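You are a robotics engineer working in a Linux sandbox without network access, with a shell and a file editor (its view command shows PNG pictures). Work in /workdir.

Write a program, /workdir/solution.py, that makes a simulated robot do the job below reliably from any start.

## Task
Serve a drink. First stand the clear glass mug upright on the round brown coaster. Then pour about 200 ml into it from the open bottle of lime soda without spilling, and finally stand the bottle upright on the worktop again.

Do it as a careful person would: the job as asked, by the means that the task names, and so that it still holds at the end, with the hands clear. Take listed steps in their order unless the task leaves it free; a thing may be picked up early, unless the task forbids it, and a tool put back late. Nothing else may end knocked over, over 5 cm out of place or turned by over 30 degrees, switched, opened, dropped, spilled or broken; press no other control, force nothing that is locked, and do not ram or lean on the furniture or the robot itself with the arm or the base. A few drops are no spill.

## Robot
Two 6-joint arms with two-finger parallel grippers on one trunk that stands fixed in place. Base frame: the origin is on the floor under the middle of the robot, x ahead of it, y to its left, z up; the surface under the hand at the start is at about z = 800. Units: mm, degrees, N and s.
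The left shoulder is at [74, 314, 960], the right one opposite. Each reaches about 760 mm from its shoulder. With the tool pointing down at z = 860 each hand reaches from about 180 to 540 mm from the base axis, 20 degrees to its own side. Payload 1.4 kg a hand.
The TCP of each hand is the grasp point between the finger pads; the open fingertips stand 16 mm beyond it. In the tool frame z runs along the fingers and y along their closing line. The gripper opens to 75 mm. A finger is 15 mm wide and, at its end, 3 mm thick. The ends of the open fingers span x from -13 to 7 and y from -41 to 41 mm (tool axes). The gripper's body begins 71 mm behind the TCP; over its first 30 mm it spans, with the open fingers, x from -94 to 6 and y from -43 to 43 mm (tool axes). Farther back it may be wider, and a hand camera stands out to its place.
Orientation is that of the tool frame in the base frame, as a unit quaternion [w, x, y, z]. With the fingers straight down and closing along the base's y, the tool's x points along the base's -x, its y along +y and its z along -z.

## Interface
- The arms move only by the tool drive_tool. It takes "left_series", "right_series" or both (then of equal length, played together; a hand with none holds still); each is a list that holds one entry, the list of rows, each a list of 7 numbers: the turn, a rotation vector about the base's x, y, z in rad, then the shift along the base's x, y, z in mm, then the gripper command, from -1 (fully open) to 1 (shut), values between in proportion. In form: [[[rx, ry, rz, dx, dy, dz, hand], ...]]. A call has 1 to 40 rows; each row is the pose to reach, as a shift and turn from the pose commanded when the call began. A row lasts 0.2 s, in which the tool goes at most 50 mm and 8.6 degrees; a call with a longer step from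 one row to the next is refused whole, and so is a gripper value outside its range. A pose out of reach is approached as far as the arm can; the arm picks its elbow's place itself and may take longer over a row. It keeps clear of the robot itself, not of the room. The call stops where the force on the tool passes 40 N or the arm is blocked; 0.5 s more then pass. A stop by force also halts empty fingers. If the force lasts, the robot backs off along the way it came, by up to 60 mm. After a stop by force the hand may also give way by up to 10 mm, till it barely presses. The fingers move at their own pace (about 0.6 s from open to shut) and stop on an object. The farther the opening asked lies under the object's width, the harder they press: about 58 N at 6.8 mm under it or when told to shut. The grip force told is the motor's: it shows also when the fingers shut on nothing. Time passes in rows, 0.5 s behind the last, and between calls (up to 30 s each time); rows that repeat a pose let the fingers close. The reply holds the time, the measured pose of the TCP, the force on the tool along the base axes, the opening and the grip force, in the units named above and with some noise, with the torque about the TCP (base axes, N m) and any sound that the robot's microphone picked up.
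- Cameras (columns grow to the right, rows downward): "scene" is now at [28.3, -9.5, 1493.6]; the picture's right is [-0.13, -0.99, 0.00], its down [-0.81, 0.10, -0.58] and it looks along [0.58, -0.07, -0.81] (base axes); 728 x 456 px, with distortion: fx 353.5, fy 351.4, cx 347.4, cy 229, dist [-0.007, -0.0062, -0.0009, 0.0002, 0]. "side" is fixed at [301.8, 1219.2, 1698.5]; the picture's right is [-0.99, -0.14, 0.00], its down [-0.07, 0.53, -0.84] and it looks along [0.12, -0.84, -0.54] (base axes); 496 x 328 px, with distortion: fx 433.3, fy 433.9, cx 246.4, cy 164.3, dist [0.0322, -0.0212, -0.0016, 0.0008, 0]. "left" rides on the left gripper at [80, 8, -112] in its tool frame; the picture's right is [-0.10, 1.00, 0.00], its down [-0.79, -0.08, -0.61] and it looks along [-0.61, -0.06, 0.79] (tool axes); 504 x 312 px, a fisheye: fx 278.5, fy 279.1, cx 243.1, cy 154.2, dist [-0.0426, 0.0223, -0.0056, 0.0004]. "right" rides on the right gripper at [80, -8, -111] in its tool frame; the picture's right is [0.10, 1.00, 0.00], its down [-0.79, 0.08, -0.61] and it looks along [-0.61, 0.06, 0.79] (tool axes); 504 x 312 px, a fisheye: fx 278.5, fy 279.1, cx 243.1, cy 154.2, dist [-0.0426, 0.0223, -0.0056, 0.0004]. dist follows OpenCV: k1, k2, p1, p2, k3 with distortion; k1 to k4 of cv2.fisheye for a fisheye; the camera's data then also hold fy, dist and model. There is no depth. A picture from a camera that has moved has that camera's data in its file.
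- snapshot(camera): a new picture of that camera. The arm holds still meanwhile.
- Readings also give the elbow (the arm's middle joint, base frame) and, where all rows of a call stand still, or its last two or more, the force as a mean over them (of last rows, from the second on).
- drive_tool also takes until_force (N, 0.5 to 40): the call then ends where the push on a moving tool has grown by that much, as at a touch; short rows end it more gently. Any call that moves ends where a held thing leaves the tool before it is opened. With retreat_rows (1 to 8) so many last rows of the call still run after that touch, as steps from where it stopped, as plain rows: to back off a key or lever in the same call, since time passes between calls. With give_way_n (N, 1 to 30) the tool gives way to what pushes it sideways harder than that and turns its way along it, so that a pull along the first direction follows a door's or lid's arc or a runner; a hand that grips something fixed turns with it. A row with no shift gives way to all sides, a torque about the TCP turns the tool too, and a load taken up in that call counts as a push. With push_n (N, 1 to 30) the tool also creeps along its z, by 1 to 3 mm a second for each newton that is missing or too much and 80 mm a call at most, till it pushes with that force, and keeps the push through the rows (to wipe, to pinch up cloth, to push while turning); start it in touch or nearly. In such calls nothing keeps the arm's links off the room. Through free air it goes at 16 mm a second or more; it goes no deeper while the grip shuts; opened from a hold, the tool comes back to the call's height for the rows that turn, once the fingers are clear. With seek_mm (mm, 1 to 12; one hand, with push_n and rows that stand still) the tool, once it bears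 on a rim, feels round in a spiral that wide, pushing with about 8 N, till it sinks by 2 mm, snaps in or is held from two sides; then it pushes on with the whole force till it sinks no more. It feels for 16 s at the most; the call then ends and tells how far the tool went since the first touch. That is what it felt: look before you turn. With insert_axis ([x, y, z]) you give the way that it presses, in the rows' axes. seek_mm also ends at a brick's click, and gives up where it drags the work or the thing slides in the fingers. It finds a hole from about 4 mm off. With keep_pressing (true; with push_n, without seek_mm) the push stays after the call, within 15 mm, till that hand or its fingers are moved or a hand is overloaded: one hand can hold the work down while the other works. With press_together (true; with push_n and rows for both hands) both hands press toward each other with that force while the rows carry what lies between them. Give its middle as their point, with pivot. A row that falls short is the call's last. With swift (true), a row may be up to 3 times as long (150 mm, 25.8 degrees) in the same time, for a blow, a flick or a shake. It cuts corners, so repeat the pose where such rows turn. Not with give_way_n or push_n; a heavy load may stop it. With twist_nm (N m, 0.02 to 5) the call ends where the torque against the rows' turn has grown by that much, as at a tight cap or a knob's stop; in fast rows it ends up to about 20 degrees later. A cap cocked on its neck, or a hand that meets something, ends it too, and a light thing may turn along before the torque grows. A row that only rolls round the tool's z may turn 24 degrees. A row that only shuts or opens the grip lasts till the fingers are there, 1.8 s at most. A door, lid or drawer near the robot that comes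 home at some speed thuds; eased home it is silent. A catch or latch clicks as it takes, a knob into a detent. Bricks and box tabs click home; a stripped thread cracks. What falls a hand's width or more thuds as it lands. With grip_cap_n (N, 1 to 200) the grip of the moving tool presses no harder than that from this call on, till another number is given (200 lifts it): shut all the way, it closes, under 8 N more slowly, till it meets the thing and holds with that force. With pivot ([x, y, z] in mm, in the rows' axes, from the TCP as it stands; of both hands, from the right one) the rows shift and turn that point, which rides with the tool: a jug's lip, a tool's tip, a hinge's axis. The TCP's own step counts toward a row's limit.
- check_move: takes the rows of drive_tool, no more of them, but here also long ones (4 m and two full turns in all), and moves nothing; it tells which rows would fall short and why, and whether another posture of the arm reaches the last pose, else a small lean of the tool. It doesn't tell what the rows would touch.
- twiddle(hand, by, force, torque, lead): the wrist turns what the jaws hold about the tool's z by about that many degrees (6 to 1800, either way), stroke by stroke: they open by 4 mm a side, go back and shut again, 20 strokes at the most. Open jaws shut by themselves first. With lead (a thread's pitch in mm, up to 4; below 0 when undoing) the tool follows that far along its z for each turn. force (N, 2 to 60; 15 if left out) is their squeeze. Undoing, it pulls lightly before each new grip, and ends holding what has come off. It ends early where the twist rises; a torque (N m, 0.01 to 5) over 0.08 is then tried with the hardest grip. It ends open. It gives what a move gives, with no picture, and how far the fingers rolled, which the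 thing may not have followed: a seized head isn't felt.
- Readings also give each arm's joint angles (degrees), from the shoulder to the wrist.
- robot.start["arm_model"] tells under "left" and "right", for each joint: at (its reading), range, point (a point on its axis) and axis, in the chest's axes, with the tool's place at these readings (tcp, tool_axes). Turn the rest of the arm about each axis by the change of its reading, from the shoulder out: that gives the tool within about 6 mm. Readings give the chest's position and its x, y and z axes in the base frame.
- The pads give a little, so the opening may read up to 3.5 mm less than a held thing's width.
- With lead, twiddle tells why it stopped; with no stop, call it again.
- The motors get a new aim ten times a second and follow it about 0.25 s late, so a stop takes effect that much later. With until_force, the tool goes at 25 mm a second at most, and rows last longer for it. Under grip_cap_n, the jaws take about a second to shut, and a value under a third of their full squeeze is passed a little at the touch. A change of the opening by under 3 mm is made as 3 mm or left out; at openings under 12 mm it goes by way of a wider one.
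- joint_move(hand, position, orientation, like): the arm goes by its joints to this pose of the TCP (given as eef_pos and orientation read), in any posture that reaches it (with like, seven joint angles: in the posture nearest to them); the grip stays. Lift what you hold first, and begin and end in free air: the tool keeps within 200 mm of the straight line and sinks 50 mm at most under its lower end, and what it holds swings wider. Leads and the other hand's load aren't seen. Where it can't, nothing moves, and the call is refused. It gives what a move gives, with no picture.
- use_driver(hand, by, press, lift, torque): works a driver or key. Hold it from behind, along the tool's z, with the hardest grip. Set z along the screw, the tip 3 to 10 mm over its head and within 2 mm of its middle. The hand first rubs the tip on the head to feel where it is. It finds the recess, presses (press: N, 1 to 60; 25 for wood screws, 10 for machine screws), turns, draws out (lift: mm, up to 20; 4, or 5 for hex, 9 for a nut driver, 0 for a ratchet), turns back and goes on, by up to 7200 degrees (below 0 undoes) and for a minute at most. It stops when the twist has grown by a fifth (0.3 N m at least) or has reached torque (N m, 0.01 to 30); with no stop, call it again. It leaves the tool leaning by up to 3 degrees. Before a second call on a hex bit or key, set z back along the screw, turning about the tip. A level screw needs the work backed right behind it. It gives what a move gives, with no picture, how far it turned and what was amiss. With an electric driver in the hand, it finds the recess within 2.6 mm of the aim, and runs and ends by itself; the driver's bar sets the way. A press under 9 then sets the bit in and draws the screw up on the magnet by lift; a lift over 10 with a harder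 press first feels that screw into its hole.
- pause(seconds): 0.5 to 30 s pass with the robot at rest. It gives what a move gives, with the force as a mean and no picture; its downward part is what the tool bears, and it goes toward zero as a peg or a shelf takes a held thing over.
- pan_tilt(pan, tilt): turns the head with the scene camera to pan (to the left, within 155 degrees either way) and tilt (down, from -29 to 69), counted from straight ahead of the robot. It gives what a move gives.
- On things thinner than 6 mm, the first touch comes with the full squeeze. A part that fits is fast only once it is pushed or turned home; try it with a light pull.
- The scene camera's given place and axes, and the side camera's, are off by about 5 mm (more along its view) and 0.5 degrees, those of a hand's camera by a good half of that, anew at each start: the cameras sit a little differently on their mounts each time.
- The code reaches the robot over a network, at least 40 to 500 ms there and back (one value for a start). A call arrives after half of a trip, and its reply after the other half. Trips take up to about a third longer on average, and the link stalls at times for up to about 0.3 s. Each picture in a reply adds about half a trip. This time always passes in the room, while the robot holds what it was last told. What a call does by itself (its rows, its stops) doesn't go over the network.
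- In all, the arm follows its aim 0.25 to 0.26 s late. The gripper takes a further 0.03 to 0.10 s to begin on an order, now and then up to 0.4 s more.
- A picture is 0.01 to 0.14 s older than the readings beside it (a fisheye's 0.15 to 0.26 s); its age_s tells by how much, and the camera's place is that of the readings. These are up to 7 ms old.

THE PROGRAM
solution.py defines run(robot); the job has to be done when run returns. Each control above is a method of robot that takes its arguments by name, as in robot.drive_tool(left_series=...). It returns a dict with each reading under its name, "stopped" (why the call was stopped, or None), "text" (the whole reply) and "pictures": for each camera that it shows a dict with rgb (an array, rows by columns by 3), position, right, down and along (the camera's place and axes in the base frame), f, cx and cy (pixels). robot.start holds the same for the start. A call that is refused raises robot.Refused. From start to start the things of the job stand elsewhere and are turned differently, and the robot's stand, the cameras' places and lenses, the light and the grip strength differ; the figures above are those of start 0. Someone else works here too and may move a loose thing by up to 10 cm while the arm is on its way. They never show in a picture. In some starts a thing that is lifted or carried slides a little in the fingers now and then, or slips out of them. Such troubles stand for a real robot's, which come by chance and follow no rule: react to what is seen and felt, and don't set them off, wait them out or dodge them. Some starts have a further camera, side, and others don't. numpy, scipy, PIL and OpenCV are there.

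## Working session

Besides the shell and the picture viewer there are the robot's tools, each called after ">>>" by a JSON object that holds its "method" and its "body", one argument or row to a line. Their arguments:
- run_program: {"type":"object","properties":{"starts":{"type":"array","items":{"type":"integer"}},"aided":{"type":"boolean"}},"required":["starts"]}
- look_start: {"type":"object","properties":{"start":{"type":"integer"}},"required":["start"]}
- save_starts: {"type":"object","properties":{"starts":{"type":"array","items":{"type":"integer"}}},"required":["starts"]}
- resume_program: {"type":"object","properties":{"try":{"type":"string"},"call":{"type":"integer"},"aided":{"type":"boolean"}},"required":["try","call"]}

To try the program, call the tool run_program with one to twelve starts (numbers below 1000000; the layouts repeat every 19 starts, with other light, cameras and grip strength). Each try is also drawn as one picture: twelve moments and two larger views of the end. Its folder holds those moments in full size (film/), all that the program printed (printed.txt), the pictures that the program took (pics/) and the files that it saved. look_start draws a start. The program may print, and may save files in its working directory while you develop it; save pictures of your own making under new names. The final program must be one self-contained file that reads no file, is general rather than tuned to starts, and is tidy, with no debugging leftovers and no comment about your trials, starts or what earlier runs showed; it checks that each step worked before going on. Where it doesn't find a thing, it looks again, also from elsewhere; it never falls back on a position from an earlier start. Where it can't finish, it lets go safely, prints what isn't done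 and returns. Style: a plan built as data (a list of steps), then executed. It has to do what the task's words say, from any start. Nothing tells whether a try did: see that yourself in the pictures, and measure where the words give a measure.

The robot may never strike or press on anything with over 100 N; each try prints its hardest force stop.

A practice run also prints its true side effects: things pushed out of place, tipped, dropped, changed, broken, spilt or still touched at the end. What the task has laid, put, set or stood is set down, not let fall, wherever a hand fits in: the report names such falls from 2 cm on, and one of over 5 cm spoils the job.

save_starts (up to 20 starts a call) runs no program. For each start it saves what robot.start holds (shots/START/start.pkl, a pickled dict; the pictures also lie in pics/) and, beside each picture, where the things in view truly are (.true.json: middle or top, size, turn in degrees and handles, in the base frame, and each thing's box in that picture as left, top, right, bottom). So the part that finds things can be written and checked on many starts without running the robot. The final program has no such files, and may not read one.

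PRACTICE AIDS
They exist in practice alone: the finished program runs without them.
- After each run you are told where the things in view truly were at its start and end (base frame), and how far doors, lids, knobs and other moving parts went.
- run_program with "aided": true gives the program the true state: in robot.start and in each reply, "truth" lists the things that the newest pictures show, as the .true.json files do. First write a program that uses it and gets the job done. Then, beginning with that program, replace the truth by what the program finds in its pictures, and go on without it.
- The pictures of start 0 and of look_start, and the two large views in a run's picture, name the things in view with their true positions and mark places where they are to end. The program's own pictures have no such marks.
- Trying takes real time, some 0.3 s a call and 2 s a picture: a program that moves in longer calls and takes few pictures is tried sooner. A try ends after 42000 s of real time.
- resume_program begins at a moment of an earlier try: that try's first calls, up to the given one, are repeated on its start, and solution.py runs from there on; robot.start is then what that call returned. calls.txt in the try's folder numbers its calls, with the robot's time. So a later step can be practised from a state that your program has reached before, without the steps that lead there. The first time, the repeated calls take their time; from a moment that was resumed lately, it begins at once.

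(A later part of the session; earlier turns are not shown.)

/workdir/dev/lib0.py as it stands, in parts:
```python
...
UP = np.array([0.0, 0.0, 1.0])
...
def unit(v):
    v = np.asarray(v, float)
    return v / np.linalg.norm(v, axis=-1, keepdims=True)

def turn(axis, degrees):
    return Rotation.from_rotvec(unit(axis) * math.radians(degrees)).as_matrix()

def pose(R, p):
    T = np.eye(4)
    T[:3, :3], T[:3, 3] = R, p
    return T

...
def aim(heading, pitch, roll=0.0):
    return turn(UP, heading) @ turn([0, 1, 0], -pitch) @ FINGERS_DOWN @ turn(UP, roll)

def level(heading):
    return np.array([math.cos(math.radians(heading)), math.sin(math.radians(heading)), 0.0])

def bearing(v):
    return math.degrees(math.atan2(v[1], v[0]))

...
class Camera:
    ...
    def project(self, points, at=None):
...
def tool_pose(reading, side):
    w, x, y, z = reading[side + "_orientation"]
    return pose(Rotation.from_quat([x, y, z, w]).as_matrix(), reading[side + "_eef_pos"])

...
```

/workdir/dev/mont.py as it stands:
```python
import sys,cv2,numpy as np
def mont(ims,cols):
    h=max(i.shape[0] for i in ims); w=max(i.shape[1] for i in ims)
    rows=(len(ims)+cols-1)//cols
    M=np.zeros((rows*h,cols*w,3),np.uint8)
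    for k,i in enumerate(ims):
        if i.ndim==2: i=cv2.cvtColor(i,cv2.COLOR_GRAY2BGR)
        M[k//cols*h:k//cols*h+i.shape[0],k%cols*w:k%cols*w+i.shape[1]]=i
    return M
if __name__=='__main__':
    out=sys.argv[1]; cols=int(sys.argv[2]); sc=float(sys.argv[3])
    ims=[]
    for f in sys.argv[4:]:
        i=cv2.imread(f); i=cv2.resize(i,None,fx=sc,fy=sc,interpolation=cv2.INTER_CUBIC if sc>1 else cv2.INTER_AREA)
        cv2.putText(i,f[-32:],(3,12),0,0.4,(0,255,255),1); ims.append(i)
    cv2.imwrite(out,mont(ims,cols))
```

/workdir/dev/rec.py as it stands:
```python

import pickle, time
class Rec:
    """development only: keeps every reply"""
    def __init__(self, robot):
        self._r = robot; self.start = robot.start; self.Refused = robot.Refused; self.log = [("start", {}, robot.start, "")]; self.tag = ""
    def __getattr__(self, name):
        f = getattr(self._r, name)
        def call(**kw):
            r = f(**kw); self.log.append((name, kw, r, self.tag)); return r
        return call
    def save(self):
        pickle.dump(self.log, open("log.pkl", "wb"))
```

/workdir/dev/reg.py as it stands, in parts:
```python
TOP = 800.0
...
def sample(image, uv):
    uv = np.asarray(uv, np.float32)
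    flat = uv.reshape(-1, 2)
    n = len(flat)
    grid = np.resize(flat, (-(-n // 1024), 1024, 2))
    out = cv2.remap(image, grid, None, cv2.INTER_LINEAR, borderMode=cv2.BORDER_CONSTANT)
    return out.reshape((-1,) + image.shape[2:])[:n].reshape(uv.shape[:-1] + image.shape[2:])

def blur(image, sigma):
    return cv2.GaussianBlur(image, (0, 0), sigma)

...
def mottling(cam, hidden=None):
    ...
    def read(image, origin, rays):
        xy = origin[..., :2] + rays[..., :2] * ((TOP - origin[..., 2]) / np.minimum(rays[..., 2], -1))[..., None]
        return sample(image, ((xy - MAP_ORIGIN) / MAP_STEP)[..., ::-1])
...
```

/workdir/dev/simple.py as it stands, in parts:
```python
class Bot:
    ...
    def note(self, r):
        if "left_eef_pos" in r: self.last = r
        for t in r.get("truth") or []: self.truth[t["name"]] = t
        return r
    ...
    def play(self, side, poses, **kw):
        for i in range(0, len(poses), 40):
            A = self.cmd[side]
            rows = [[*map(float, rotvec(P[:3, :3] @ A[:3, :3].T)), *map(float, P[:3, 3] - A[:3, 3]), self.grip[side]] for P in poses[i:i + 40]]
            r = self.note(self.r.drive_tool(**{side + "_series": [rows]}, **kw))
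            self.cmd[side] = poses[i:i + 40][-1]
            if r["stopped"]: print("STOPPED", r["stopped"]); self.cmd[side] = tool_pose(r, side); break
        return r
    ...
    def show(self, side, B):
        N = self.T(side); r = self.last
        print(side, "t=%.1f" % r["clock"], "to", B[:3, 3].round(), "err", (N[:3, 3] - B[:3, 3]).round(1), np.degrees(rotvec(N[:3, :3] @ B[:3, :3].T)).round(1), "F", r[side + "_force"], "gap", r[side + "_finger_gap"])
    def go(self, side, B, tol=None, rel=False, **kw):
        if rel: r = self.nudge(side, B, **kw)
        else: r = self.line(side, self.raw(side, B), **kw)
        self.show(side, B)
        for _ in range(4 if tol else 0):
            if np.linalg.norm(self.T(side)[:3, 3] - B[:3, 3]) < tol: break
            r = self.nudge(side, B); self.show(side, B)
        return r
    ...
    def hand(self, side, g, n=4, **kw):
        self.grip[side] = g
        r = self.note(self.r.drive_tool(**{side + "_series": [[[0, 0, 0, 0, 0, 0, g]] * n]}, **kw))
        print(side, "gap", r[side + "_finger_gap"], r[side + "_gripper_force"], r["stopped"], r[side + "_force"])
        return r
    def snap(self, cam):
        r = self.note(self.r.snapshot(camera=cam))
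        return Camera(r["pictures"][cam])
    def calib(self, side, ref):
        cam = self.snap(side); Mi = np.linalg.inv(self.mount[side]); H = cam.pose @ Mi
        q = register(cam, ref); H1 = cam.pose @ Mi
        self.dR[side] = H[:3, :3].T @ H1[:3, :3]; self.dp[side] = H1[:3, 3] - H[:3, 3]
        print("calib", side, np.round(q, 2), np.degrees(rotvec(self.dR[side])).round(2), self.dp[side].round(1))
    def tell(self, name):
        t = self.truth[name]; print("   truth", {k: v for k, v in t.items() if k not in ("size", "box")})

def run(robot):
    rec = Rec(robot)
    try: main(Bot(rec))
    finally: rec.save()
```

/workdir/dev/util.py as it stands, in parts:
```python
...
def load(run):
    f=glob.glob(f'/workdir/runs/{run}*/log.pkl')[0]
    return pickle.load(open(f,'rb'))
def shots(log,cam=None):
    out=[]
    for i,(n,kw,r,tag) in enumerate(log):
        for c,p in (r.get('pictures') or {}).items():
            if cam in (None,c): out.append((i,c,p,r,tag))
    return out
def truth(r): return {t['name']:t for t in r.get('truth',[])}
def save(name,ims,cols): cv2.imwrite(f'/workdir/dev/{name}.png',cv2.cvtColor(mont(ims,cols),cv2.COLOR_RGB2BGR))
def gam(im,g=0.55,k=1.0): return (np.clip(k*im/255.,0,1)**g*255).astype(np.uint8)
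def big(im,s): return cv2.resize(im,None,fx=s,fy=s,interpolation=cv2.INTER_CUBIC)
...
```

View /workdir/dev/m1.png

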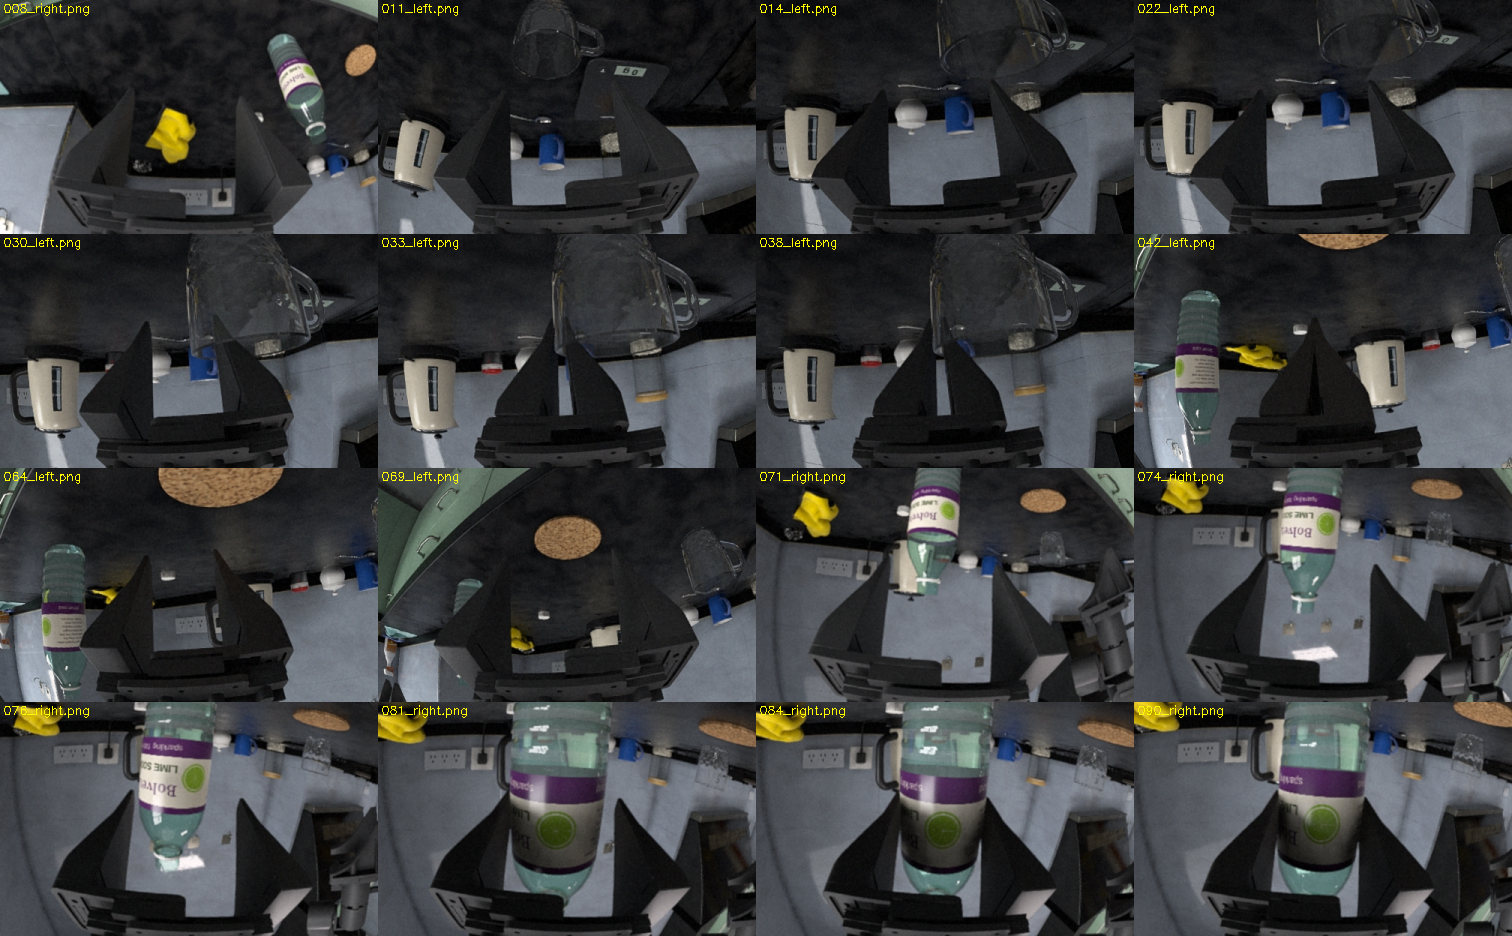

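```bash
cd /workdir; cat > dev/see.py <<'E'

MUG_OUTSIDE = np.array([[0, 30.5], [6, 33.0], [20, 35.6], [40, 38.0], [60, 39.3], [94, 40.0]])
BOTTLE_OUTSIDE = np.array([[0, 29], [6, 32], [142, 32], [150, 31], [160, 28.5], [170, 24.5], [180, 19.5], [190, 14.5], [195, 13.5], [214, 13.5]])

class Channels:
    def __init__(self, cam):
        rgb = cam.rgb.astype(np.float32)
        grey = blur(rgb.mean(2), 2)
        dark = rgb[grey <= np.percentile(grey, 35)].mean(0)
        self.rgb = rgb * (dark.mean() / dark)
        self.dark = dark.mean()
        r, g, b = cv2.split(blur(self.rgb, 0.6))
        total = r + g + b + 2 * self.dark
        self.maps = {
            "light": np.log(total),
            "purple": np.clip(np.minimum(r - g, b - g) / total * 8, 0, 1),
            "brown": np.clip((r - b) / total * 8, 0, 1) * (g > b) * (r > g),
            "white": np.minimum(np.minimum(r, g), b) / 255,
            "green": (g - r) / total,
        }

class Shape:
    """A turned body seen from a camera, for many poses at once."""
    def __init__(self, eye, foot, axis):
        self.foot, self.axis = foot[:, None], np.broadcast_to(axis, foot.shape)[:, None]
        view = eye - self.foot
        self.height = (view * self.axis).sum(-1)
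        across = view - self.height[..., None] * self.axis
        self.distance = np.linalg.norm(across, axis=-1)
        self.near = across / self.distance[..., None]
        self.right = np.cross(self.axis, self.near)
    def at(self, z, r, angle):
        z, r, angle = (np.asarray(a, float)[..., None] for a in (z, r, angle))
        return self.foot + z * self.axis + r * (np.cos(angle) * self.near + np.sin(angle) * self.right)
    def arc(self, z, r, start, end, n):
        return self.at(z, r, np.radians(np.linspace(start, end, n)))
    def flank(self, profile, low, high, n, side):
        z = np.linspace(low, high, n)[::side]
        radius = lambda h: np.interp(h, *profile.T)
        slope = (radius(z + 3) - radius(z - 3)) / 6
        return self.at(z, radius(z), side * np.arccos(np.clip((radius(z) + slope * (self.height - z)) / self.distance, -0.9, 0.9)))

def across(cam, image, curve, offsets):
    """Values beside a curve; positive offsets (pixels) lie to the left of its run."""
    uv = cam.project(curve)
    t = np.gradient(uv, axis=1)
    left = np.stack([t[..., 1], -t[..., 0]], -1) / (np.linalg.norm(t, axis=-1, keepdims=True) + 1e-9)
    h, w = image.shape
    inside = (uv[..., 0] > 3) & (uv[..., 0] < w - 4) & (uv[..., 1] > 3) & (uv[..., 1] < h - 4)
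    return [sample(image, uv + o * left) * inside for o in offsets]

def step(cam, image, curve, width):
    a, b = across(cam, image, curve, (width, -width))
    return a - b

def ridge(cam, image, curve, width):
    a, m, b = across(cam, image, curve, (width, 0, -width))
    return m - (a + b) / 2

def mug_score(cam, ch, foot, axis, soft=0.0, parts=False):
    s = Shape(cam.pose[:3, 3], foot, axis)
    scale = cam.focal[0] / np.linalg.norm(foot.mean(0) + 50 * UP - cam.pose[:3, 3])
    width = max(1.3, 1.6 * scale) + soft
    light = blur(ch.maps["light"], 0.45 * width)
    edge = lambda c: np.tanh(step(cam, light, c, width) / 0.1).mean(1)
    line = lambda c: np.tanh(np.abs(ridge(cam, light, c, 1.3 * width)) / 0.05).mean(1)
    P = [edge(s.flank(MUG_OUTSIDE, 8, 88, 14, 1)), edge(s.flank(MUG_OUTSIDE, 8, 88, 14, -1)),
         edge(s.arc(2, 31.5, -75, 75, 14)), edge(s.arc(94, 40, 95, 265, 20)),
         line(s.arc(93.5, 38.5, -90, 90, 20)), line(s.arc(93.5, 38.5, 90, 270, 20))]
    return np.array(P) if parts else np.mean(P, 0)

def bottle_score(cam, ch, foot, axis, soft=0.0, parts=False):
    s = Shape(cam.pose[:3, 3], foot, axis)
    width = 1.3 + soft
    purple, white = (blur(ch.maps[k], 0.5 * width) for k in ("purple", "white"))
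    band = lambda z, sign: sign * step(cam, purple, s.arc(z, 32.2, -68, 68, 16), width).mean(1)
    side = lambda image, low, high: sum(step(cam, image, s.flank(BOTTLE_OUTSIDE, low, high, 8, k), width).mean(1) for k in (1, -1))
    scale = cam.focal[0] / np.linalg.norm(foot.mean(0) + 196 * np.broadcast_to(axis, foot.shape).mean(0) - cam.pose[:3, 3])
    P = [band(LAB[0], 1), band(LAB[1], -1), band(LAB[2], 1), band(LAB[3], -1), side(purple, LAB[0] + 2, LAB[1] - 2), side(white, LAB[1] + 2, LAB[2] - 2),
         3 * ridge(cam, white, s.arc(LAB[4], 15.5, -100, 100, 16), max(3.5 * scale, 1.5) + soft).mean(1)]
    return np.array(P) if parts else np.mean(P, 0)
LAB = [77, 92, 133, 138, 196]

def coaster_score(cam, ch, foot, axis, soft=0.0, parts=False):
    s = Shape(cam.pose[:3, 3], foot, axis)
    width = 1.5 + soft
    brown = blur(ch.maps["brown"], 0.5 * width)
    return (step(cam, brown, s.arc(1, 50, -85, 85, 20), width).mean(1) + step(cam, brown, s.arc(6, 50, 95, 265, 20), width).mean(1)) / 2

def climb(score, start, spread, rounds=9, n=120):
    rng = np.random.default_rng(0)
    x, cov = np.array(start, float), np.diag(np.square(spread)).astype(float)
    for k in range(rounds):
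        trials = np.vstack([x, rng.multivariate_normal(x, cov, n)])
        values = score(trials, max(0.0, 1 - k / (0.6 * rounds)))
        best = trials[np.argsort(-values)[:n // 7]]
        cov = 0.25 * cov + 0.75 * np.atleast_2d((best - x).T @ (best - x)) / len(best)
        x = best.mean(0)
    return x, float(score(x[None], 0.0)[0])

def on_top(xy):
    return np.concatenate([xy, np.full(xy.shape[:-1] + (1,), TOP)], -1)

def search(cam, ch, score, low=(280, -470), high=(740, 520), spacing=6.0, keep=3):
    grid = np.stack(np.meshgrid(np.arange(low[0], high[0], spacing), np.arange(low[1], high[1], spacing), indexing="ij"), -1)
    values = score(cam, ch, on_top(grid.reshape(-1, 2)), UP, 0.6).reshape(grid.shape[:2])
    peaks = np.argwhere(values == ndimage.maximum_filter(values, 9))
    peaks = sorted(peaks, key=lambda p: -values[tuple(p)])[:keep]
    found = [climb(lambda x, soft: score(cam, ch, on_top(x), UP, 0.5 * soft), grid[tuple(p)], [3, 3], 5, 50) for p in peaks]
    return sorted(found, key=lambda f: -f[1])
E
cat dev/base.py dev/reg.py dev/see.py > dev/lib0.py
cat > dev/t_scene.py <<'E'
import sys,time; sys.path.insert(0,'/workdir/dev')
from util import *; from lib0 import *
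for s in map(int,sys.argv[1:]):
    d=pickle.load(open(f'/workdir/shots/{s}/start.pkl','rb'))
    T={}
    for f in glob.glob(f'/workdir/shots/{s}/pics/*.true.json'):
        for t in json.load(open(f))['things']: T[t['name']]=t
    cam=Camera(d['pictures']['scene']); ch=Channels(cam); t0=time.time()
    m=T['glass mug']; out=f'{s:3d}'
    for nm,sc,tr in(('co',coaster_score,T['coaster']['centre'][:2]),('bo',bottle_score,T['bottle of lime soda']['centre'][:2]),('mug',mug_score,(np.array(m['centre'])-19.5*level(m['yaw']))[:2])):
        f=search(cam,ch,sc); e=f[0][0]-tr
        if nm=='co': e0=e
        else: e=e-e0
        out+=f' | {nm} {e[0]:6.1f} {e[1]:6.1f} s {f[0][1]:.2f} 2nd {f[1][1]:.2f}'
    print(out,f[1][0].round(),mug_score(cam,ch,on_top(f[0][0][None]),UP,parts=True).ravel(),'%.1fs'%(time.time()-t0))
E
python3 dev/t_scene.py $(seq 0 18)
```

```text
  0 | co    3.9    8.5 s 0.43 2nd 0.21 | bo    5.7   -0.1 s 0.33 2nd 0.06 | mug    6.8   15.1 s 0.82 2nd 0.79 [ 516. -187.] [0.97 0.88 0.99 0.61 0.68 0.79] 0.6s
  1 | co  -10.2    2.5 s 0.49 2nd 0.26 | bo    5.4   -3.8 s 0.35 2nd 0.08 | mug    4.6    2.4 s 0.92 2nd 0.78 [ 477. -201.] [0.98 0.98 0.95 0.98 0.68 0.91] 0.6s
  2 | co   16.7   -0.6 s 0.41 2nd 0.39 | bo   -6.5   -2.0 s 0.30 2nd 0.08 | mug -108.6 -494.2 s 0.82 2nd 0.80 [552. 355.] [0.99 1.   0.99 0.59 0.6  0.77] 0.7s
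  3 | co   -2.0    3.2 s 0.45 2nd 0.11 | bo  110.1  801.9 s 0.06 2nd 0.05 | mug    5.5    6.0 s 0.89 2nd 0.66 [516. -21.] [0.98 0.86 0.99 0.96 0.66 0.86] 0.6s
  4 | co  -12.1   -4.2 s 0.42 2nd 0.26 | bo    2.6    4.4 s 0.34 2nd 0.07 | mug   -7.1    3.8 s 0.78 2nd 0.77 [ 561. -281.] [0.45 1.   1.   0.8  0.65 0.78] 0.6s
  5 | co   -1.4    2.1 s 0.49 2nd 0.38 | bo    2.0   -0.8 s 0.29 2nd 0.06 | mug   81.8 -397.9 s 0.83 2nd 0.78 [525. 231.] [0.99 0.99 0.89 0.44 0.86 0.81] 0.6s
  6 | co    3.5   -3.1 s 0.47 2nd 0.22 | bo    2.9    3.6 s 0.40 2nd 0.07 | mug    4.7    3.6 s 0.83 2nd 0.74 [ 570. -258.] [0.97 0.99 0.97 0.81 0.64 0.62] 0.6s
  7 | co   -1.7    1.3 s 0.42 2nd 0.28 | bo    3.5    4.0 s 0.25 2nd 0.14 | mug    0.9    4.2 s 0.85 2nd 0.79 [ 599. -150.] [0.52 1.   1.   0.97 0.78 0.85] 0.6s
  8 | co   -2.4    0.5 s 0.38 2nd 0.22 | bo    1.4   -0.4 s 0.31 2nd 0.06 | mug  -54.6 -527.6 s 0.82 2nd 0.72 [585. 227.] [1.   0.97 0.55 0.69 0.99 0.74] 0.7s
  9 | co   -4.0    4.5 s 0.42 2nd 0.16 | bo    8.9    0.9 s 0.15 2nd 0.05 | mug    5.9    2.9 s 0.85 2nd 0.81 [ 521. -313.] [0.97 0.99 1.   0.73 0.64 0.77] 0.6s
 10 | co    1.1    8.0 s 0.41 2nd 0.26 | bo   -1.0  -12.5 s 0.29 2nd 0.05 | mug  127.9 -537.4 s 0.81 2nd 0.69 [ 464. -253.] [1.   1.   0.89 0.67 0.55 0.79] 0.6s
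 11 | co    3.4   11.1 s 0.50 2nd 0.20 | bo    5.1   -4.1 s 0.35 2nd 0.08 | mug    2.1   -3.1 s 0.86 2nd 0.76 [ 489. -173.] [0.9  0.94 0.99 0.85 0.7  0.79] 0.6s
 12 | co    4.7   14.2 s 0.39 2nd 0.20 | bo    2.3   -7.9 s 0.32 2nd 0.06 | mug  -15.9 -184.1 s 0.76 2nd 0.76 [585. 104.] [1.   0.9  0.94 0.61 0.45 0.69] 0.6s
 13 | co   -0.9    1.7 s 0.50 2nd 0.13 | bo    2.1    0.5 s 0.37 2nd 0.08 | mug    6.4    5.1 s 0.88 2nd 0.72 [ 447. -306.] [0.9  0.99 0.98 0.79 0.77 0.84] 0.5s
 14 | co   -3.5   -6.1 s 0.45 2nd 0.29 | bo    4.2   -0.5 s 0.29 2nd 0.11 | mug    2.4    7.4 s 0.79 2nd 0.73 [ 500. -295.] [0.86 0.59 1.   0.78 0.71 0.8 ] 0.6s
 15 | co   -9.4   -9.5 s 0.42 2nd 0.12 | bo    6.9    5.9 s 0.33 2nd 0.06 | mug   -2.4    2.2 s 0.90 2nd 0.73 [ 636. -122.] [0.98 0.99 0.85 0.95 0.78 0.82] 0.6s
 16 | co   -4.5   -1.6 s 0.46 2nd 0.29 | bo    4.9    2.1 s 0.31 2nd 0.05 | mug    5.2    5.7 s 0.82 2nd 0.79 [ 496. -243.] [0.88 0.58 1.   0.85 0.72 0.87] 0.5s
 17 | co    4.3   -9.4 s 0.47 2nd 0.27 | bo    4.5    2.1 s 0.32 2nd 0.06 | mug   64.5 -398.6 s 0.87 2nd 0.76 [502. 208.] [0.99 0.97 0.45 0.86 0.99 0.96] 0.6s
 18 | co    3.2    3.0 s 0.42 2nd 0.14 | bo    0.5   -5.9 s 0.28 2nd 0.07 | mug   -3.4   -6.8 s 0.82 2nd 0.80 [ 639. -204.] [0.67 0.9  0.99 0.88 0.79 0.7 ] 0.6s
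```

```bash
cd /workdir; python3 - <<'E'
import re
s=open('dev/see.py').read()
a=s.index('        r, g, b = cv2.split'); b=s.index('class Shape')
s=s[:a]+'''        r, g, b = cv2.split(self.rgb)
        self.maps = {
            "light": np.log(blur(r + g + b, 0.6) + 2 * self.dark),
            "purple": np.maximum(blur(np.minimum(r - g, b - g), 0.5), 0) / 30,
            "brown": np.maximum(blur(np.minimum(r - b, 2.5 * np.minimum(r - g, g - b)), 0.5), 0) / 40,
            "white": np.minimum(np.minimum(r, g), b) / 100,
            "green": (g - r) / 20,
        }

def soft_cap(x):
    return x / np.sqrt(1 + x * x)

'''+s[b:]
s=s.replace("sign * step(cam, purple, s.arc(z, 32.2, -68, 68, 16), width).mean(1)","sign * soft_cap(step(cam, purple, s.arc(z, 32.2, -68, 68, 16), width)).mean(1)")
s=s.replace("sum(step(cam, image, s.flank(BOTTLE_OUTSIDE, low, high, 8, k), width).mean(1) for k in (1, -1))","sum(soft_cap(step(cam, image, s.flank(BOTTLE_OUTSIDE, low, high, 8, k), width)).mean(1) for k in (1, -1))")
s=s.replace("3 * ridge(cam, white, s.arc(LAB[4], 15.5, -100, 100, 16), max(3.5 * scale, 1.5) + soft).mean(1)]","2 * soft_cap(ridge(cam, white, s.arc(LAB[4], 15.5, -100, 100, 16), max(3.5 * scale, 1.5) + soft)).mean(1)]")
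s=s.replace("(step(cam, brown, s.arc(1, 50, -85, 85, 20), width).mean(1) + step(cam, brown, s.arc(6, 50, 95, 265, 20), width).mean(1)) / 2","(soft_cap(step(cam, brown, s.arc(1, 50, -85, 85, 20), width)).mean(1) + soft_cap(step(cam, brown, s.arc(6, 50, 95, 265, 20), width)).mean(1)) / 2")
s+='''
def tipped(x):
    return unit(np.concatenate([np.tan(np.radians(x)), np.ones(x.shape[:-1] + (1,))], -1))

def fit_free(cam, ch, score, foot, axis, middle, mm=6.0, degrees=3.0, soft=3.0, rounds=14):
    frame = Rotation.align_vectors([axis], [UP])[0].as_matrix()
    def body(x):
        axes = tipped(x[..., 3:]) @ frame.T
        return foot + middle * (axis - axes) + x[..., :3], axes
    x, value = climb(lambda x, s: score(cam, ch, *body(x), soft * s), np.zeros(5), [mm] * 3 + [degrees] * 2, rounds, 200)
    return *body(x), value
'''
open('dev/see.py','w').write(s)
E
cat dev/base.py dev/reg.py dev/see.py > dev/lib0.py; python3 dev/t_scene.py $(seq 0 18) | cut -c1-80
python3 - <<'E'
import sys,time; sys.path.insert(0,'dev')
from util import *; import lib0; from lib0 import *
data=[]
for run,idx in(('002',None),('003',None)):
    log=load(run)
    for i,c,p,r,tag in shots(log,'right'):
        if i<10: continue
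        cam=Camera(p); H=cam.pose@np.linalg.inv(np.linalg.inv(tool_pose(log[0][2],c))@Camera(log[0][2]['pictures'][c]).pose)
        Mo=np.linalg.inv(H)@cam.pose
        cam.pose=pose(H[:3,:3]@Rotation.from_rotvec(np.radians([-0.07,-2.85,-2.19])).as_matrix(),H[:3,3]+[2,5,3])@Mo
        ch=Channels(cam); t=truth(r)['bottle of lime soda']; f0=np.array(t['centre'])+[5,13,-107]
        t0=time.time(); f,a,v=fit_free(cam,ch,bottle_score,f0,UP,110,soft=5)
        print(run,i,f+110*a-f0-110*UP,np.degrees(a[:2]),round(v,2),bottle_score(cam,ch,f[None],a,parts=True).ravel(),'%.1f'%(time.time()-t0))
        data.append([cam,ch,f,a])
data=data[:6]
for it in range(4):
    for k in range(5):
        z0=lib0.LAB[k]; zs=z0+np.arange(-3,3.1,.25); sc=[]
        for z in zs:
            lib0.LAB[k]=z; sc.append([bottle_score(c,ch,f[None],a)[0] for c,ch,f,a in data])
        lib0.LAB[k]=zs[np.argmax(np.sum(sc,1))]
    for d in data: d[2],d[3],v=fit_free(*d[:2],bottle_score,d[2],d[3],110,2,1,1)
    print(lib0.LAB,np.mean([bottle_score(c,ch,f[None],a)[0] for c,ch,f,a in data]))
for c,ch,f,a in data: print(f+110*a,np.degrees(a[:2]),bottle_score(c,ch,f[None],a,parts=True).ravel())
E
```

```text
  0 | co    7.0   13.0 s 0.86 2nd 0.27 | bo    2.9   -4.9 s 0.45 2nd 0.11 | mug 
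  1 | co   -9.3    0.7 s 0.86 2nd 0.27 | bo    5.0   -1.8 s 0.45 2nd 0.11 | mug 
  2 | co    9.4   -0.8 s 0.78 2nd 0.34 | bo    1.2   -2.0 s 0.41 2nd 0.09 | mug 
  3 | co    2.9    5.1 s 0.81 2nd 0.11 | bo  103.3  798.9 s 0.11 2nd 0.10 | mug 
  4 | co  -13.1    0.3 s 0.83 2nd 0.27 | bo    4.1    0.2 s 0.46 2nd 0.11 | mug 
  5 | co   -0.6   -0.0 s 0.83 2nd 0.41 | bo    1.3    1.4 s 0.41 2nd 0.10 | mug 
  6 | co    4.3    0.4 s 0.83 2nd 0.23 | bo    2.2    0.2 s 0.51 2nd 0.13 | mug 
  7 | co   -1.2    6.6 s 0.89 2nd 0.45 | bo    3.5   -1.3 s 0.34 2nd 0.09 | mug 
  8 | co    0.3    2.1 s 0.82 2nd 0.39 | bo   -0.7   -1.9 s 0.39 2nd 0.10 | mug 
  9 | co    1.3    8.9 s 0.76 2nd 0.23 | bo    4.0   -3.8 s 0.26 2nd 0.10 | mug 
 10 | co   -1.7    1.6 s 0.81 2nd 0.29 | bo    2.2   -6.6 s 0.36 2nd 0.09 | mug 
 11 | co    7.3    8.9 s 0.84 2nd 0.15 | bo    1.6   -1.8 s 0.45 2nd 0.10 | mug 
 12 | co    3.8    8.3 s 0.80 2nd 0.16 | bo    3.6   -1.8 s 0.43 2nd 0.10 | mug 
 13 | co    1.8    4.3 s 0.86 2nd 0.20 | bo   -0.4   -2.4 s 0.48 2nd 0.13 | mug 
 14 | co    0.3   -1.6 s 0.83 2nd 0.32 | bo    0.7   -5.5 s 0.38 2nd 0.14 | mug 
 15 | co   -8.0   -4.6 s 0.77 2nd 0.10 | bo    5.7    1.1 s 0.40 2nd 0.12 | mug 
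 16 | co   -0.8    1.4 s 0.78 2nd 0.34 | bo    1.4   -1.1 s 0.38 2nd 0.11 | mug 
 17 | co    6.0   -6.1 s 0.85 2nd 0.28 | bo    3.1   -1.1 s 0.37 2nd 0.10 | mug 
 18 | co    0.4   -2.0 s 0.79 2nd 0.13 | bo    3.6   -0.7 s 0.36 2nd 0.11 | mug 
002 21 [ 0.31 -4.57 -3.47] [4.6  1.66] 0.72 [0.48 0.62 0.61 0.64 0.71 0.98 0.98] 0.1
002 23 [-1.86 -5.7  -2.87] [3.18 0.95] 0.68 [0.63 0.55 0.51 0.64 1.02 0.39 1.02] 0.1
002 25 [-3.79 -7.19 -3.07] [0.8  0.67] 0.62 [0.54 0.49 0.43 0.57 0.91 0.56 0.86] 0.1
003 59 [-0.87 -5.22 -2.48] [5.37 1.88] 0.73 [0.45 0.64 0.63 0.64 0.81 1.06 0.89] 0.1
003 61 [-2.45 -6.39 -2.06] [3.35 0.85] 0.68 [0.61 0.54 0.51 0.62 0.99 0.57 0.9 ] 0.1
003 63 [-3.38 -7.36 -2.37] [1.19 0.7 ] 0.58 [0.53 0.44 0.41 0.56 0.93 0.58 0.61] 0.1
003 67 [-1.97 -5.25  1.27] [-4.21 -0.23] 0.26 [0.42 0.31 0.12 0.1  0.58 0.12 0.17] 0.1
003 69 [ 1.07 -1.91  2.43] [-4.64 -0.45] 0.25 [0.36 0.27 0.03 0.06 0.56 0.43 0.02] 0.1
003 74 [ 3.6  -4.04  3.21] [-8.99 -2.82] 0.26 [0.48 0.38 0.   0.01 0.6  0.3  0.03] 0.1
[np.float64(77.75), np.float64(91.25), np.float64(133.75), np.float64(138.0), np.float64(195.75)] 0.7046206
[np.float64(77.75), np.float64(91.25), np.float64(133.75), np.float64(138.25), np.float64(195.5)] 0.7070041
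[np.float64(77.75), np.float64(91.25), np.float64(133.75), np.float64(138.25), np.float64(195.25)] 0.71050674
[np.float64(77.75), np.float64(91.25), np.float64(134.0), np.float64(138.25), np.float64(195.25)] 0.71098447
[ 456.51 -166.14  907.13] [4.66 1.68] [0.53 0.59 0.64 0.62 0.81 1.03 1.  ]
[ 456.69 -166.47  907.41] [1.92 0.48] [0.68 0.68 0.62 0.65 1.03 0.38 1.04]
[ 454.89 -167.97  907.18] [0.14 0.43] [0.56 0.59 0.53 0.58 0.95 0.5  0.91]
[ 455.97 -166.65  908.59] [3.49 1.16] [0.59 0.64 0.69 0.66 0.79 1.05 1.01]
[ 455.99 -167.25  908.15] [2.2  0.49] [0.68 0.66 0.62 0.63 1.   0.57 0.93]
[ 455.13 -168.21  907.85] [0.43 0.45] [0.59 0.59 0.51 0.57 0.96 0.55 0.64]
```

```bash
cd /workdir; cat >> dev/util.py <<'E'
def overlay(cam,curves,box=None,s=4,g=0.7,k=1.0,margin=15,col=(255,0,0),flip=None):
    uv=[cam.project(c).reshape(-1,2) for c in curves]; A=np.vstack(uv)
    H,W=cam.rgb.shape[:2]
    x0,y0,x1,y1=box or (int(max(0,A[:,0].min()-margin)),int(max(0,A[:,1].min()-margin)),int(min(W,A[:,0].max()+margin)),int(min(H,A[:,1].max()+margin)))
    im=big(gam(cam.rgb[y0:y1,x0:x1],g,k),s).copy()
    for p in A: cv2.circle(im,(int(round((p[0]-x0+.5)*s-.5)),int(round((p[1]-y0+.5)*s-.5))),1,col,-1)
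    return im[::-1,::-1].copy() if (cam.fisheye if flip is None else flip) else im
E
python3 - <<'E'
import sys,time; sys.path.insert(0,'dev')
from util import *; import lib0; from lib0 import *
lib0.LAB[:]=[77.75,91.25,134,138.25,195.3]
ims=[]
log=load('003')
for i,c,p,r,tag in shots(log,'right'):
    if i not in(59,63,69): continue
    cam=Camera(p); H=cam.pose@np.linalg.inv(np.linalg.inv(tool_pose(log[0][2],c))@Camera(log[0][2]['pictures'][c]).pose)
    Mo=np.linalg.inv(H)@cam.pose
    cam.pose=pose(H[:3,:3]@Rotation.from_rotvec(np.radians([-0.07,-2.85,-2.19])).as_matrix(),H[:3,3]+[2,5,3])@Mo
    ch=Channels(cam); t=truth(r)['bottle of lime soda']; f0=np.array(t['centre'])+[5,13,-107]
    f,a,v=fit_free(cam,ch,bottle_score,f0,UP,110,soft=5)
    s=Shape(cam.pose[:3,3],f[None],a)
    cs=[s.arc(z,32.2,-68,68,16) for z in lib0.LAB[:4]]+[s.arc(195.3,15.5,-100,100,16),s.arc(214,13.5,-180,180,16)]+[s.flank(BOTTLE_OUTSIDE,50,214,30,k) for k in(1,-1)]
    ims.append(overlay(cam,cs,s=5 if i==59 else 3.3))
save('m1',ims,3)
E
```

```text
(no output)
```

View /workdir/dev/m1.png

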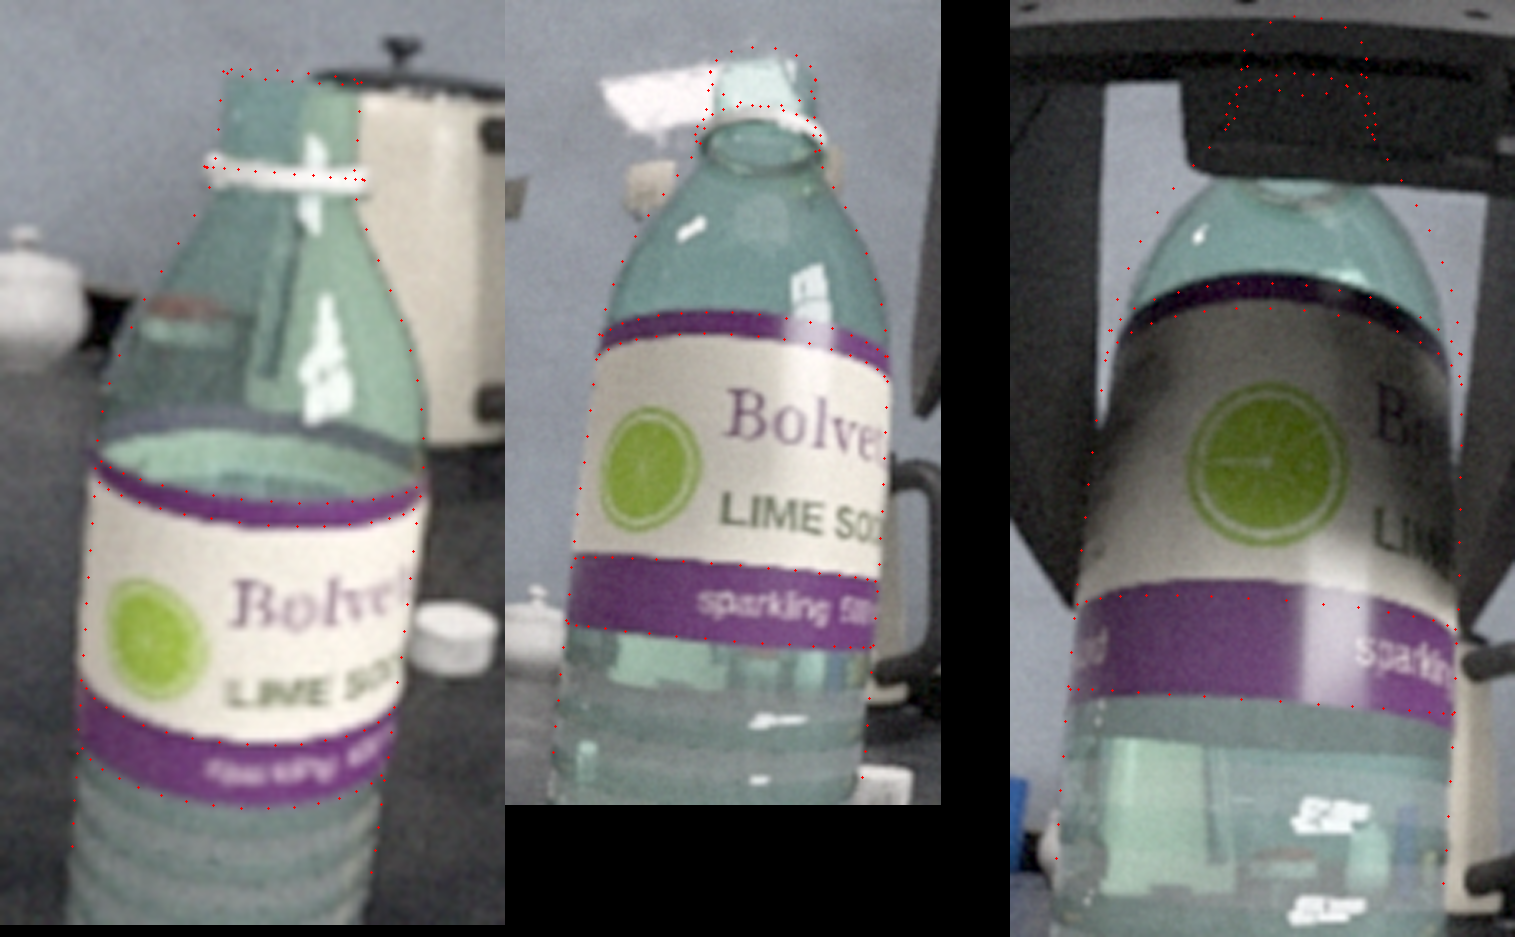

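```bash
cd /workdir; python3 - <<'E'
s=open('dev/see.py').read()
s=s.replace('"green": (g - r) / 20,','"green": blur(g - (r + b) / 2, 0.7) / (blur(r + g + b, 0.7) + 2 * self.dark),')
s=s.replace("LAB = [77, 92, 133, 138, 196]","""LAB = [80, 94, 136.5, 141, 196]

def bottle_close(cam, ch, foot, axis, soft=0.0, parts=False):
    s = Shape(cam.pose[:3, 3], foot, axis)
    width = 1.2 + soft
    light, green = (blur(ch.maps[k], 0.4 * width) for k in ("light", "green"))
    steps = lambda c: (step(cam, light, c, width), step(cam, green, c, width))
    def band(z, sign, colour):
        l, g = steps(s.arc(z, LAB[5], -70, 70, 20))
        return -sign * (soft_cap(l / 0.5) + colour * soft_cap(g / 0.06)).mean(1)
    def side(low, high, k):
        l, g = steps(s.flank(BOTTLE_OUTSIDE, low, high, 16, k))
        return soft_cap(np.hypot(l / 0.4, g / 0.04)).mean(1)
    scale = cam.focal[0] / np.linalg.norm(foot.mean(0) + 196 * np.broadcast_to(axis, foot.shape).mean(0) - cam.pose[:3, 3])
    P = [band(LAB[0], 1, 1), band(LAB[1], -1, 0.5), band(LAB[2], 1, 0.5), band(LAB[3], -1, 1)] + [side(a, b, k) for a, b in ((55, 140), (142, 190)) for k in (1, -1)]
    P.append(soft_cap(ridge(cam, light, s.arc(LAB[4], 15.5, -100, 100, 16), max(3.5 * scale, 1.5) + soft) / 0.3).mean(1))
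    return np.array(P) if parts else np.mean(P, 0)
LAB.append(32.2)""")
open('dev/see.py','w').write(s)
E
cat dev/base.py dev/reg.py dev/see.py > dev/lib0.py
cat > dev/e2.py <<'E'

def main(b):
    MUG, BOT = "glass mug", "bottle of lime soda"
    for s in ("left", "right"):
        T = b.T(s); T[2, 3] += 100; r = b.go(s, T)
    b.go("left", pose(aim(30, 20), [300, 440, 1050]))
    b.go("right", pose(aim(-10, 15), [340, -350, 1050]))
    b.note(b.r.pan_tilt(pan=3, tilt=52))
    cam = b.snap("scene"); ref = mottling(cam)[0]
    off = np.r_[search(cam, Channels(cam), coaster_score)[0][0] - b.truth["coaster"]["centre"][:2], 0]; print("offset", off)
    def now(): b.note(b.r.check_move(left_series=[[[0,0,0,0,0,0,1]]]))
    def mug():
        t = b.truth[MUG]; return np.array([*t["centre"][:2], TOP]) - 19.5 * level(t["yaw"]) + off, t["yaw"]
    def lower(side, name, z):
        for k in range(20):
            now(); gap = b.truth[name]["foot_top_z"][0] - z
            A = b.cmd[side].copy(); A[2, 3] -= max(gap, 0) * 0.7 + 3; b.line(side, A, mm=8)
            print("   lower: gap", gap, "z", b.T(side)[2, 3].round(1), "cmd", A[2, 3].round(1), b.last[side + "_force"])
            if gap <= 0 and A[2, 3] < b.last[side + "_eef_pos"][2] - 2: break
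    b.calib("right", ref)
    for attempt in range(3):
        p, yaw = mug(); h = bearing(p - [60, 300, 0])
        b.go("left", pose(aim(h, 25), p - 60 * level(h) + 197 * UP)); b.hand("left", -1); b.calib("left", ref)
        for k in range(2):
            p, yaw = mug(); h = bearing(p - [60, 300, 0])
            side = -1 if math.sin(math.radians(yaw - h)) > 0 else 1
            G = pose(aim(h, 42), p + side * 38 * level(h + 90) + 83 * UP)
            A = G.copy(); A[2, 3] += 50
            b.go("left", A); b.calib("left", ref)
        b.hand("left", -0.2)
        b.go("left", G, tol=2.5, mm=10, rel=True); b.snap("left"); b.tell(MUG)
        b.r.tag = "pinch"
        b.hand("left", 1.0, 7, grip_cap_n=200); b.snap("left"); b.tell(MUG)
        hold = b.T("left")[:3, 3] - p
        A = b.T("left"); A[2, 3] += 24; b.go("left", A, tol=4, rel=True, mm=10); b.snap("left"); b.tell(MUG)
        co = np.array([*b.truth["coaster"]["centre"][:2], TOP]) + off
        h2 = bearing(co - [60, 300, 0]); Z = turn(UP, h2 - h)
        D = pose(Z @ G[:3, :3], co + Z @ hold + 24 * UP)
        r = b.go("left", D, rel=True, mm=20); now(); b.tell(MUG)
        if r["stopped"] or r["left_finger_gap"] < 1:
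            A = b.T("left"); A[2, 3] += 70; b.go("left", A); b.snap("scene"); continue
        b.go("left", D, rel=True, tol=2.5); b.snap("left"); b.snap("scene"); b.tell(MUG)
        lower("left", MUG, 806); break
    b.hand("left", -0.2, 5); b.snap("left"); b.tell(MUG)
    A = b.T("left"); A[2, 3] += 80; b.go("left", A); b.hand("left", -1)
    b.go("left", pose(aim(h2, 30), co - 140 * level(h2) + 120 * UP)); b.calib("left", ref); b.tell(MUG)
    b.r.tag = "bottle"
    for attempt in range(3):
        for pitch, back, up in [(50, 130, 200), (65, 110, 150), (73, 70, 122), (73, 70, 122)]:
            q = np.array([*b.truth[BOT]["centre"][:2], TOP]) + off; h = bearing(q - [60, -300, 0])
            b.go("right", pose(aim(h, pitch), q - back * level(h) + up * UP), tol=2.5, rel=pitch == 73)
            b.hand("right", -1, 1)
            cam = b.snap("right"); cam.pose = b.T("right") @ b.mount["right"]
            q = np.array([*b.truth[BOT]["centre"][:2], TOP]) + off
            f, a, v = fit_free(cam, Channels(cam), bottle_close, q, UP, 110, soft=5)
            print("bottle fit", (f + 110 * a - q - 110 * UP).round(1), np.degrees(a[:2]).round(1), v)
            if v > 0.45: b.dp["right"] -= f + 110 * a - q - 110 * UP
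        b.go("right", pose(aim(h, 73), q + 4 * level(h) + 104 * UP), tol=3, rel=True, mm=12); b.snap("right"); b.tell(BOT)
        b.hand("right", 1.0, 7, grip_cap_n=200); b.snap("right"); b.tell(BOT)
        G = np.linalg.inv(pose(turn(UP, h), q)) @ b.T("right")
        A = b.T("right"); A[2, 3] += 20; b.go("right", A, rel=True, mm=8, tol=4); b.snap("right"); b.tell(BOT)
        p = mug()[0]; hp = bearing(p - [60, -300, 0]) - 12
        def at(tilt):
            R = turn(UP, hp) @ turn([1, 0, 0], -tilt)
            lip = p + np.interp(tilt, [0, 40, 60, 75, 90], [-75, -40, -16, -12, -12]) * level(hp + 90) + np.interp(tilt, [0, 40, 60, 75, 90], [240, 200, 150, 133, 125]) * UP
            return pose(R, lip - R @ [0, 12, 214]) @ G
        r = b.go("right", at(0), mm=15, rel=True); now(); b.tell(BOT)
        if not r["stopped"] and r["right_finger_gap"] > 45: break
        b.hand("right", -1); A = b.T("right"); b.go("right", pose(A[:3, :3], A[:3, 3] - 90 * A[:3, 2]), mm=12); now()
    b.r.tag = "pour"
    def follow(ts):
        N = b.T("right"); A = b.cmd["right"]
        b.play("right", [pose(A[:3, :3] @ N[:3, :3].T @ at(t)[:3, :3], at(t)[:3, 3] + A[:3, 3] - N[:3, 3]) for t in ts]); b.show("right", at(ts[-1]))
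    follow(np.linspace(0, 45, 25)); b.snap("right"); b.snap("left")
    for t in [50, 55, 60, 64, 67, 70, 72, 74, 76, 78, 80, 82, 84]:
        b.r.tag = "pour%d" % t
        b.go("right", at(t), rel=True, deg=0.6); b.snap("left"); b.r.pause(seconds=2); b.snap("left"); b.snap("scene"); b.tell(BOT)
    b.r.tag = "back"
    b.snap("right"); follow(np.linspace(84, 0, 40))
    b.snap("left"); b.snap("right")
    D = pose(turn(UP, h), q + 20 * UP) @ G
    b.go("right", D, mm=15, tol=4, rel=True)
    lower("right", BOT, 800)
    b.hand("right", -1, 5)
    b.go("right", pose(aim(h, 65), q - 110 * level(h) + 140 * UP), mm=15); b.snap("right"); b.snap("scene"); b.tell(MUG)
E
cat dev/lib0.py dev/rec.py dev/simple.py dev/e2.py > solution.py; echo 'print("",flush=True)' > /dev/null
cat > dev/pp.sh <<'E'
#!/bin/bash
cut -c1-190 /workdir/runs/$1*/printed.txt | sed "s/truth {'name': //; s/'//g; s/foot_top_z/z/; s/bottle of lime soda/B/; s/glass mug/M/; s/centre: //; s/\.0\b//g; s/  */ /g"
E
chmod +x dev/pp.sh; sed -i 's/^def run(robot):/def run(robot):\n    np.set_printoptions(suppress=True)/' solution.py dev/simple.py
```

```text
(no output)
```

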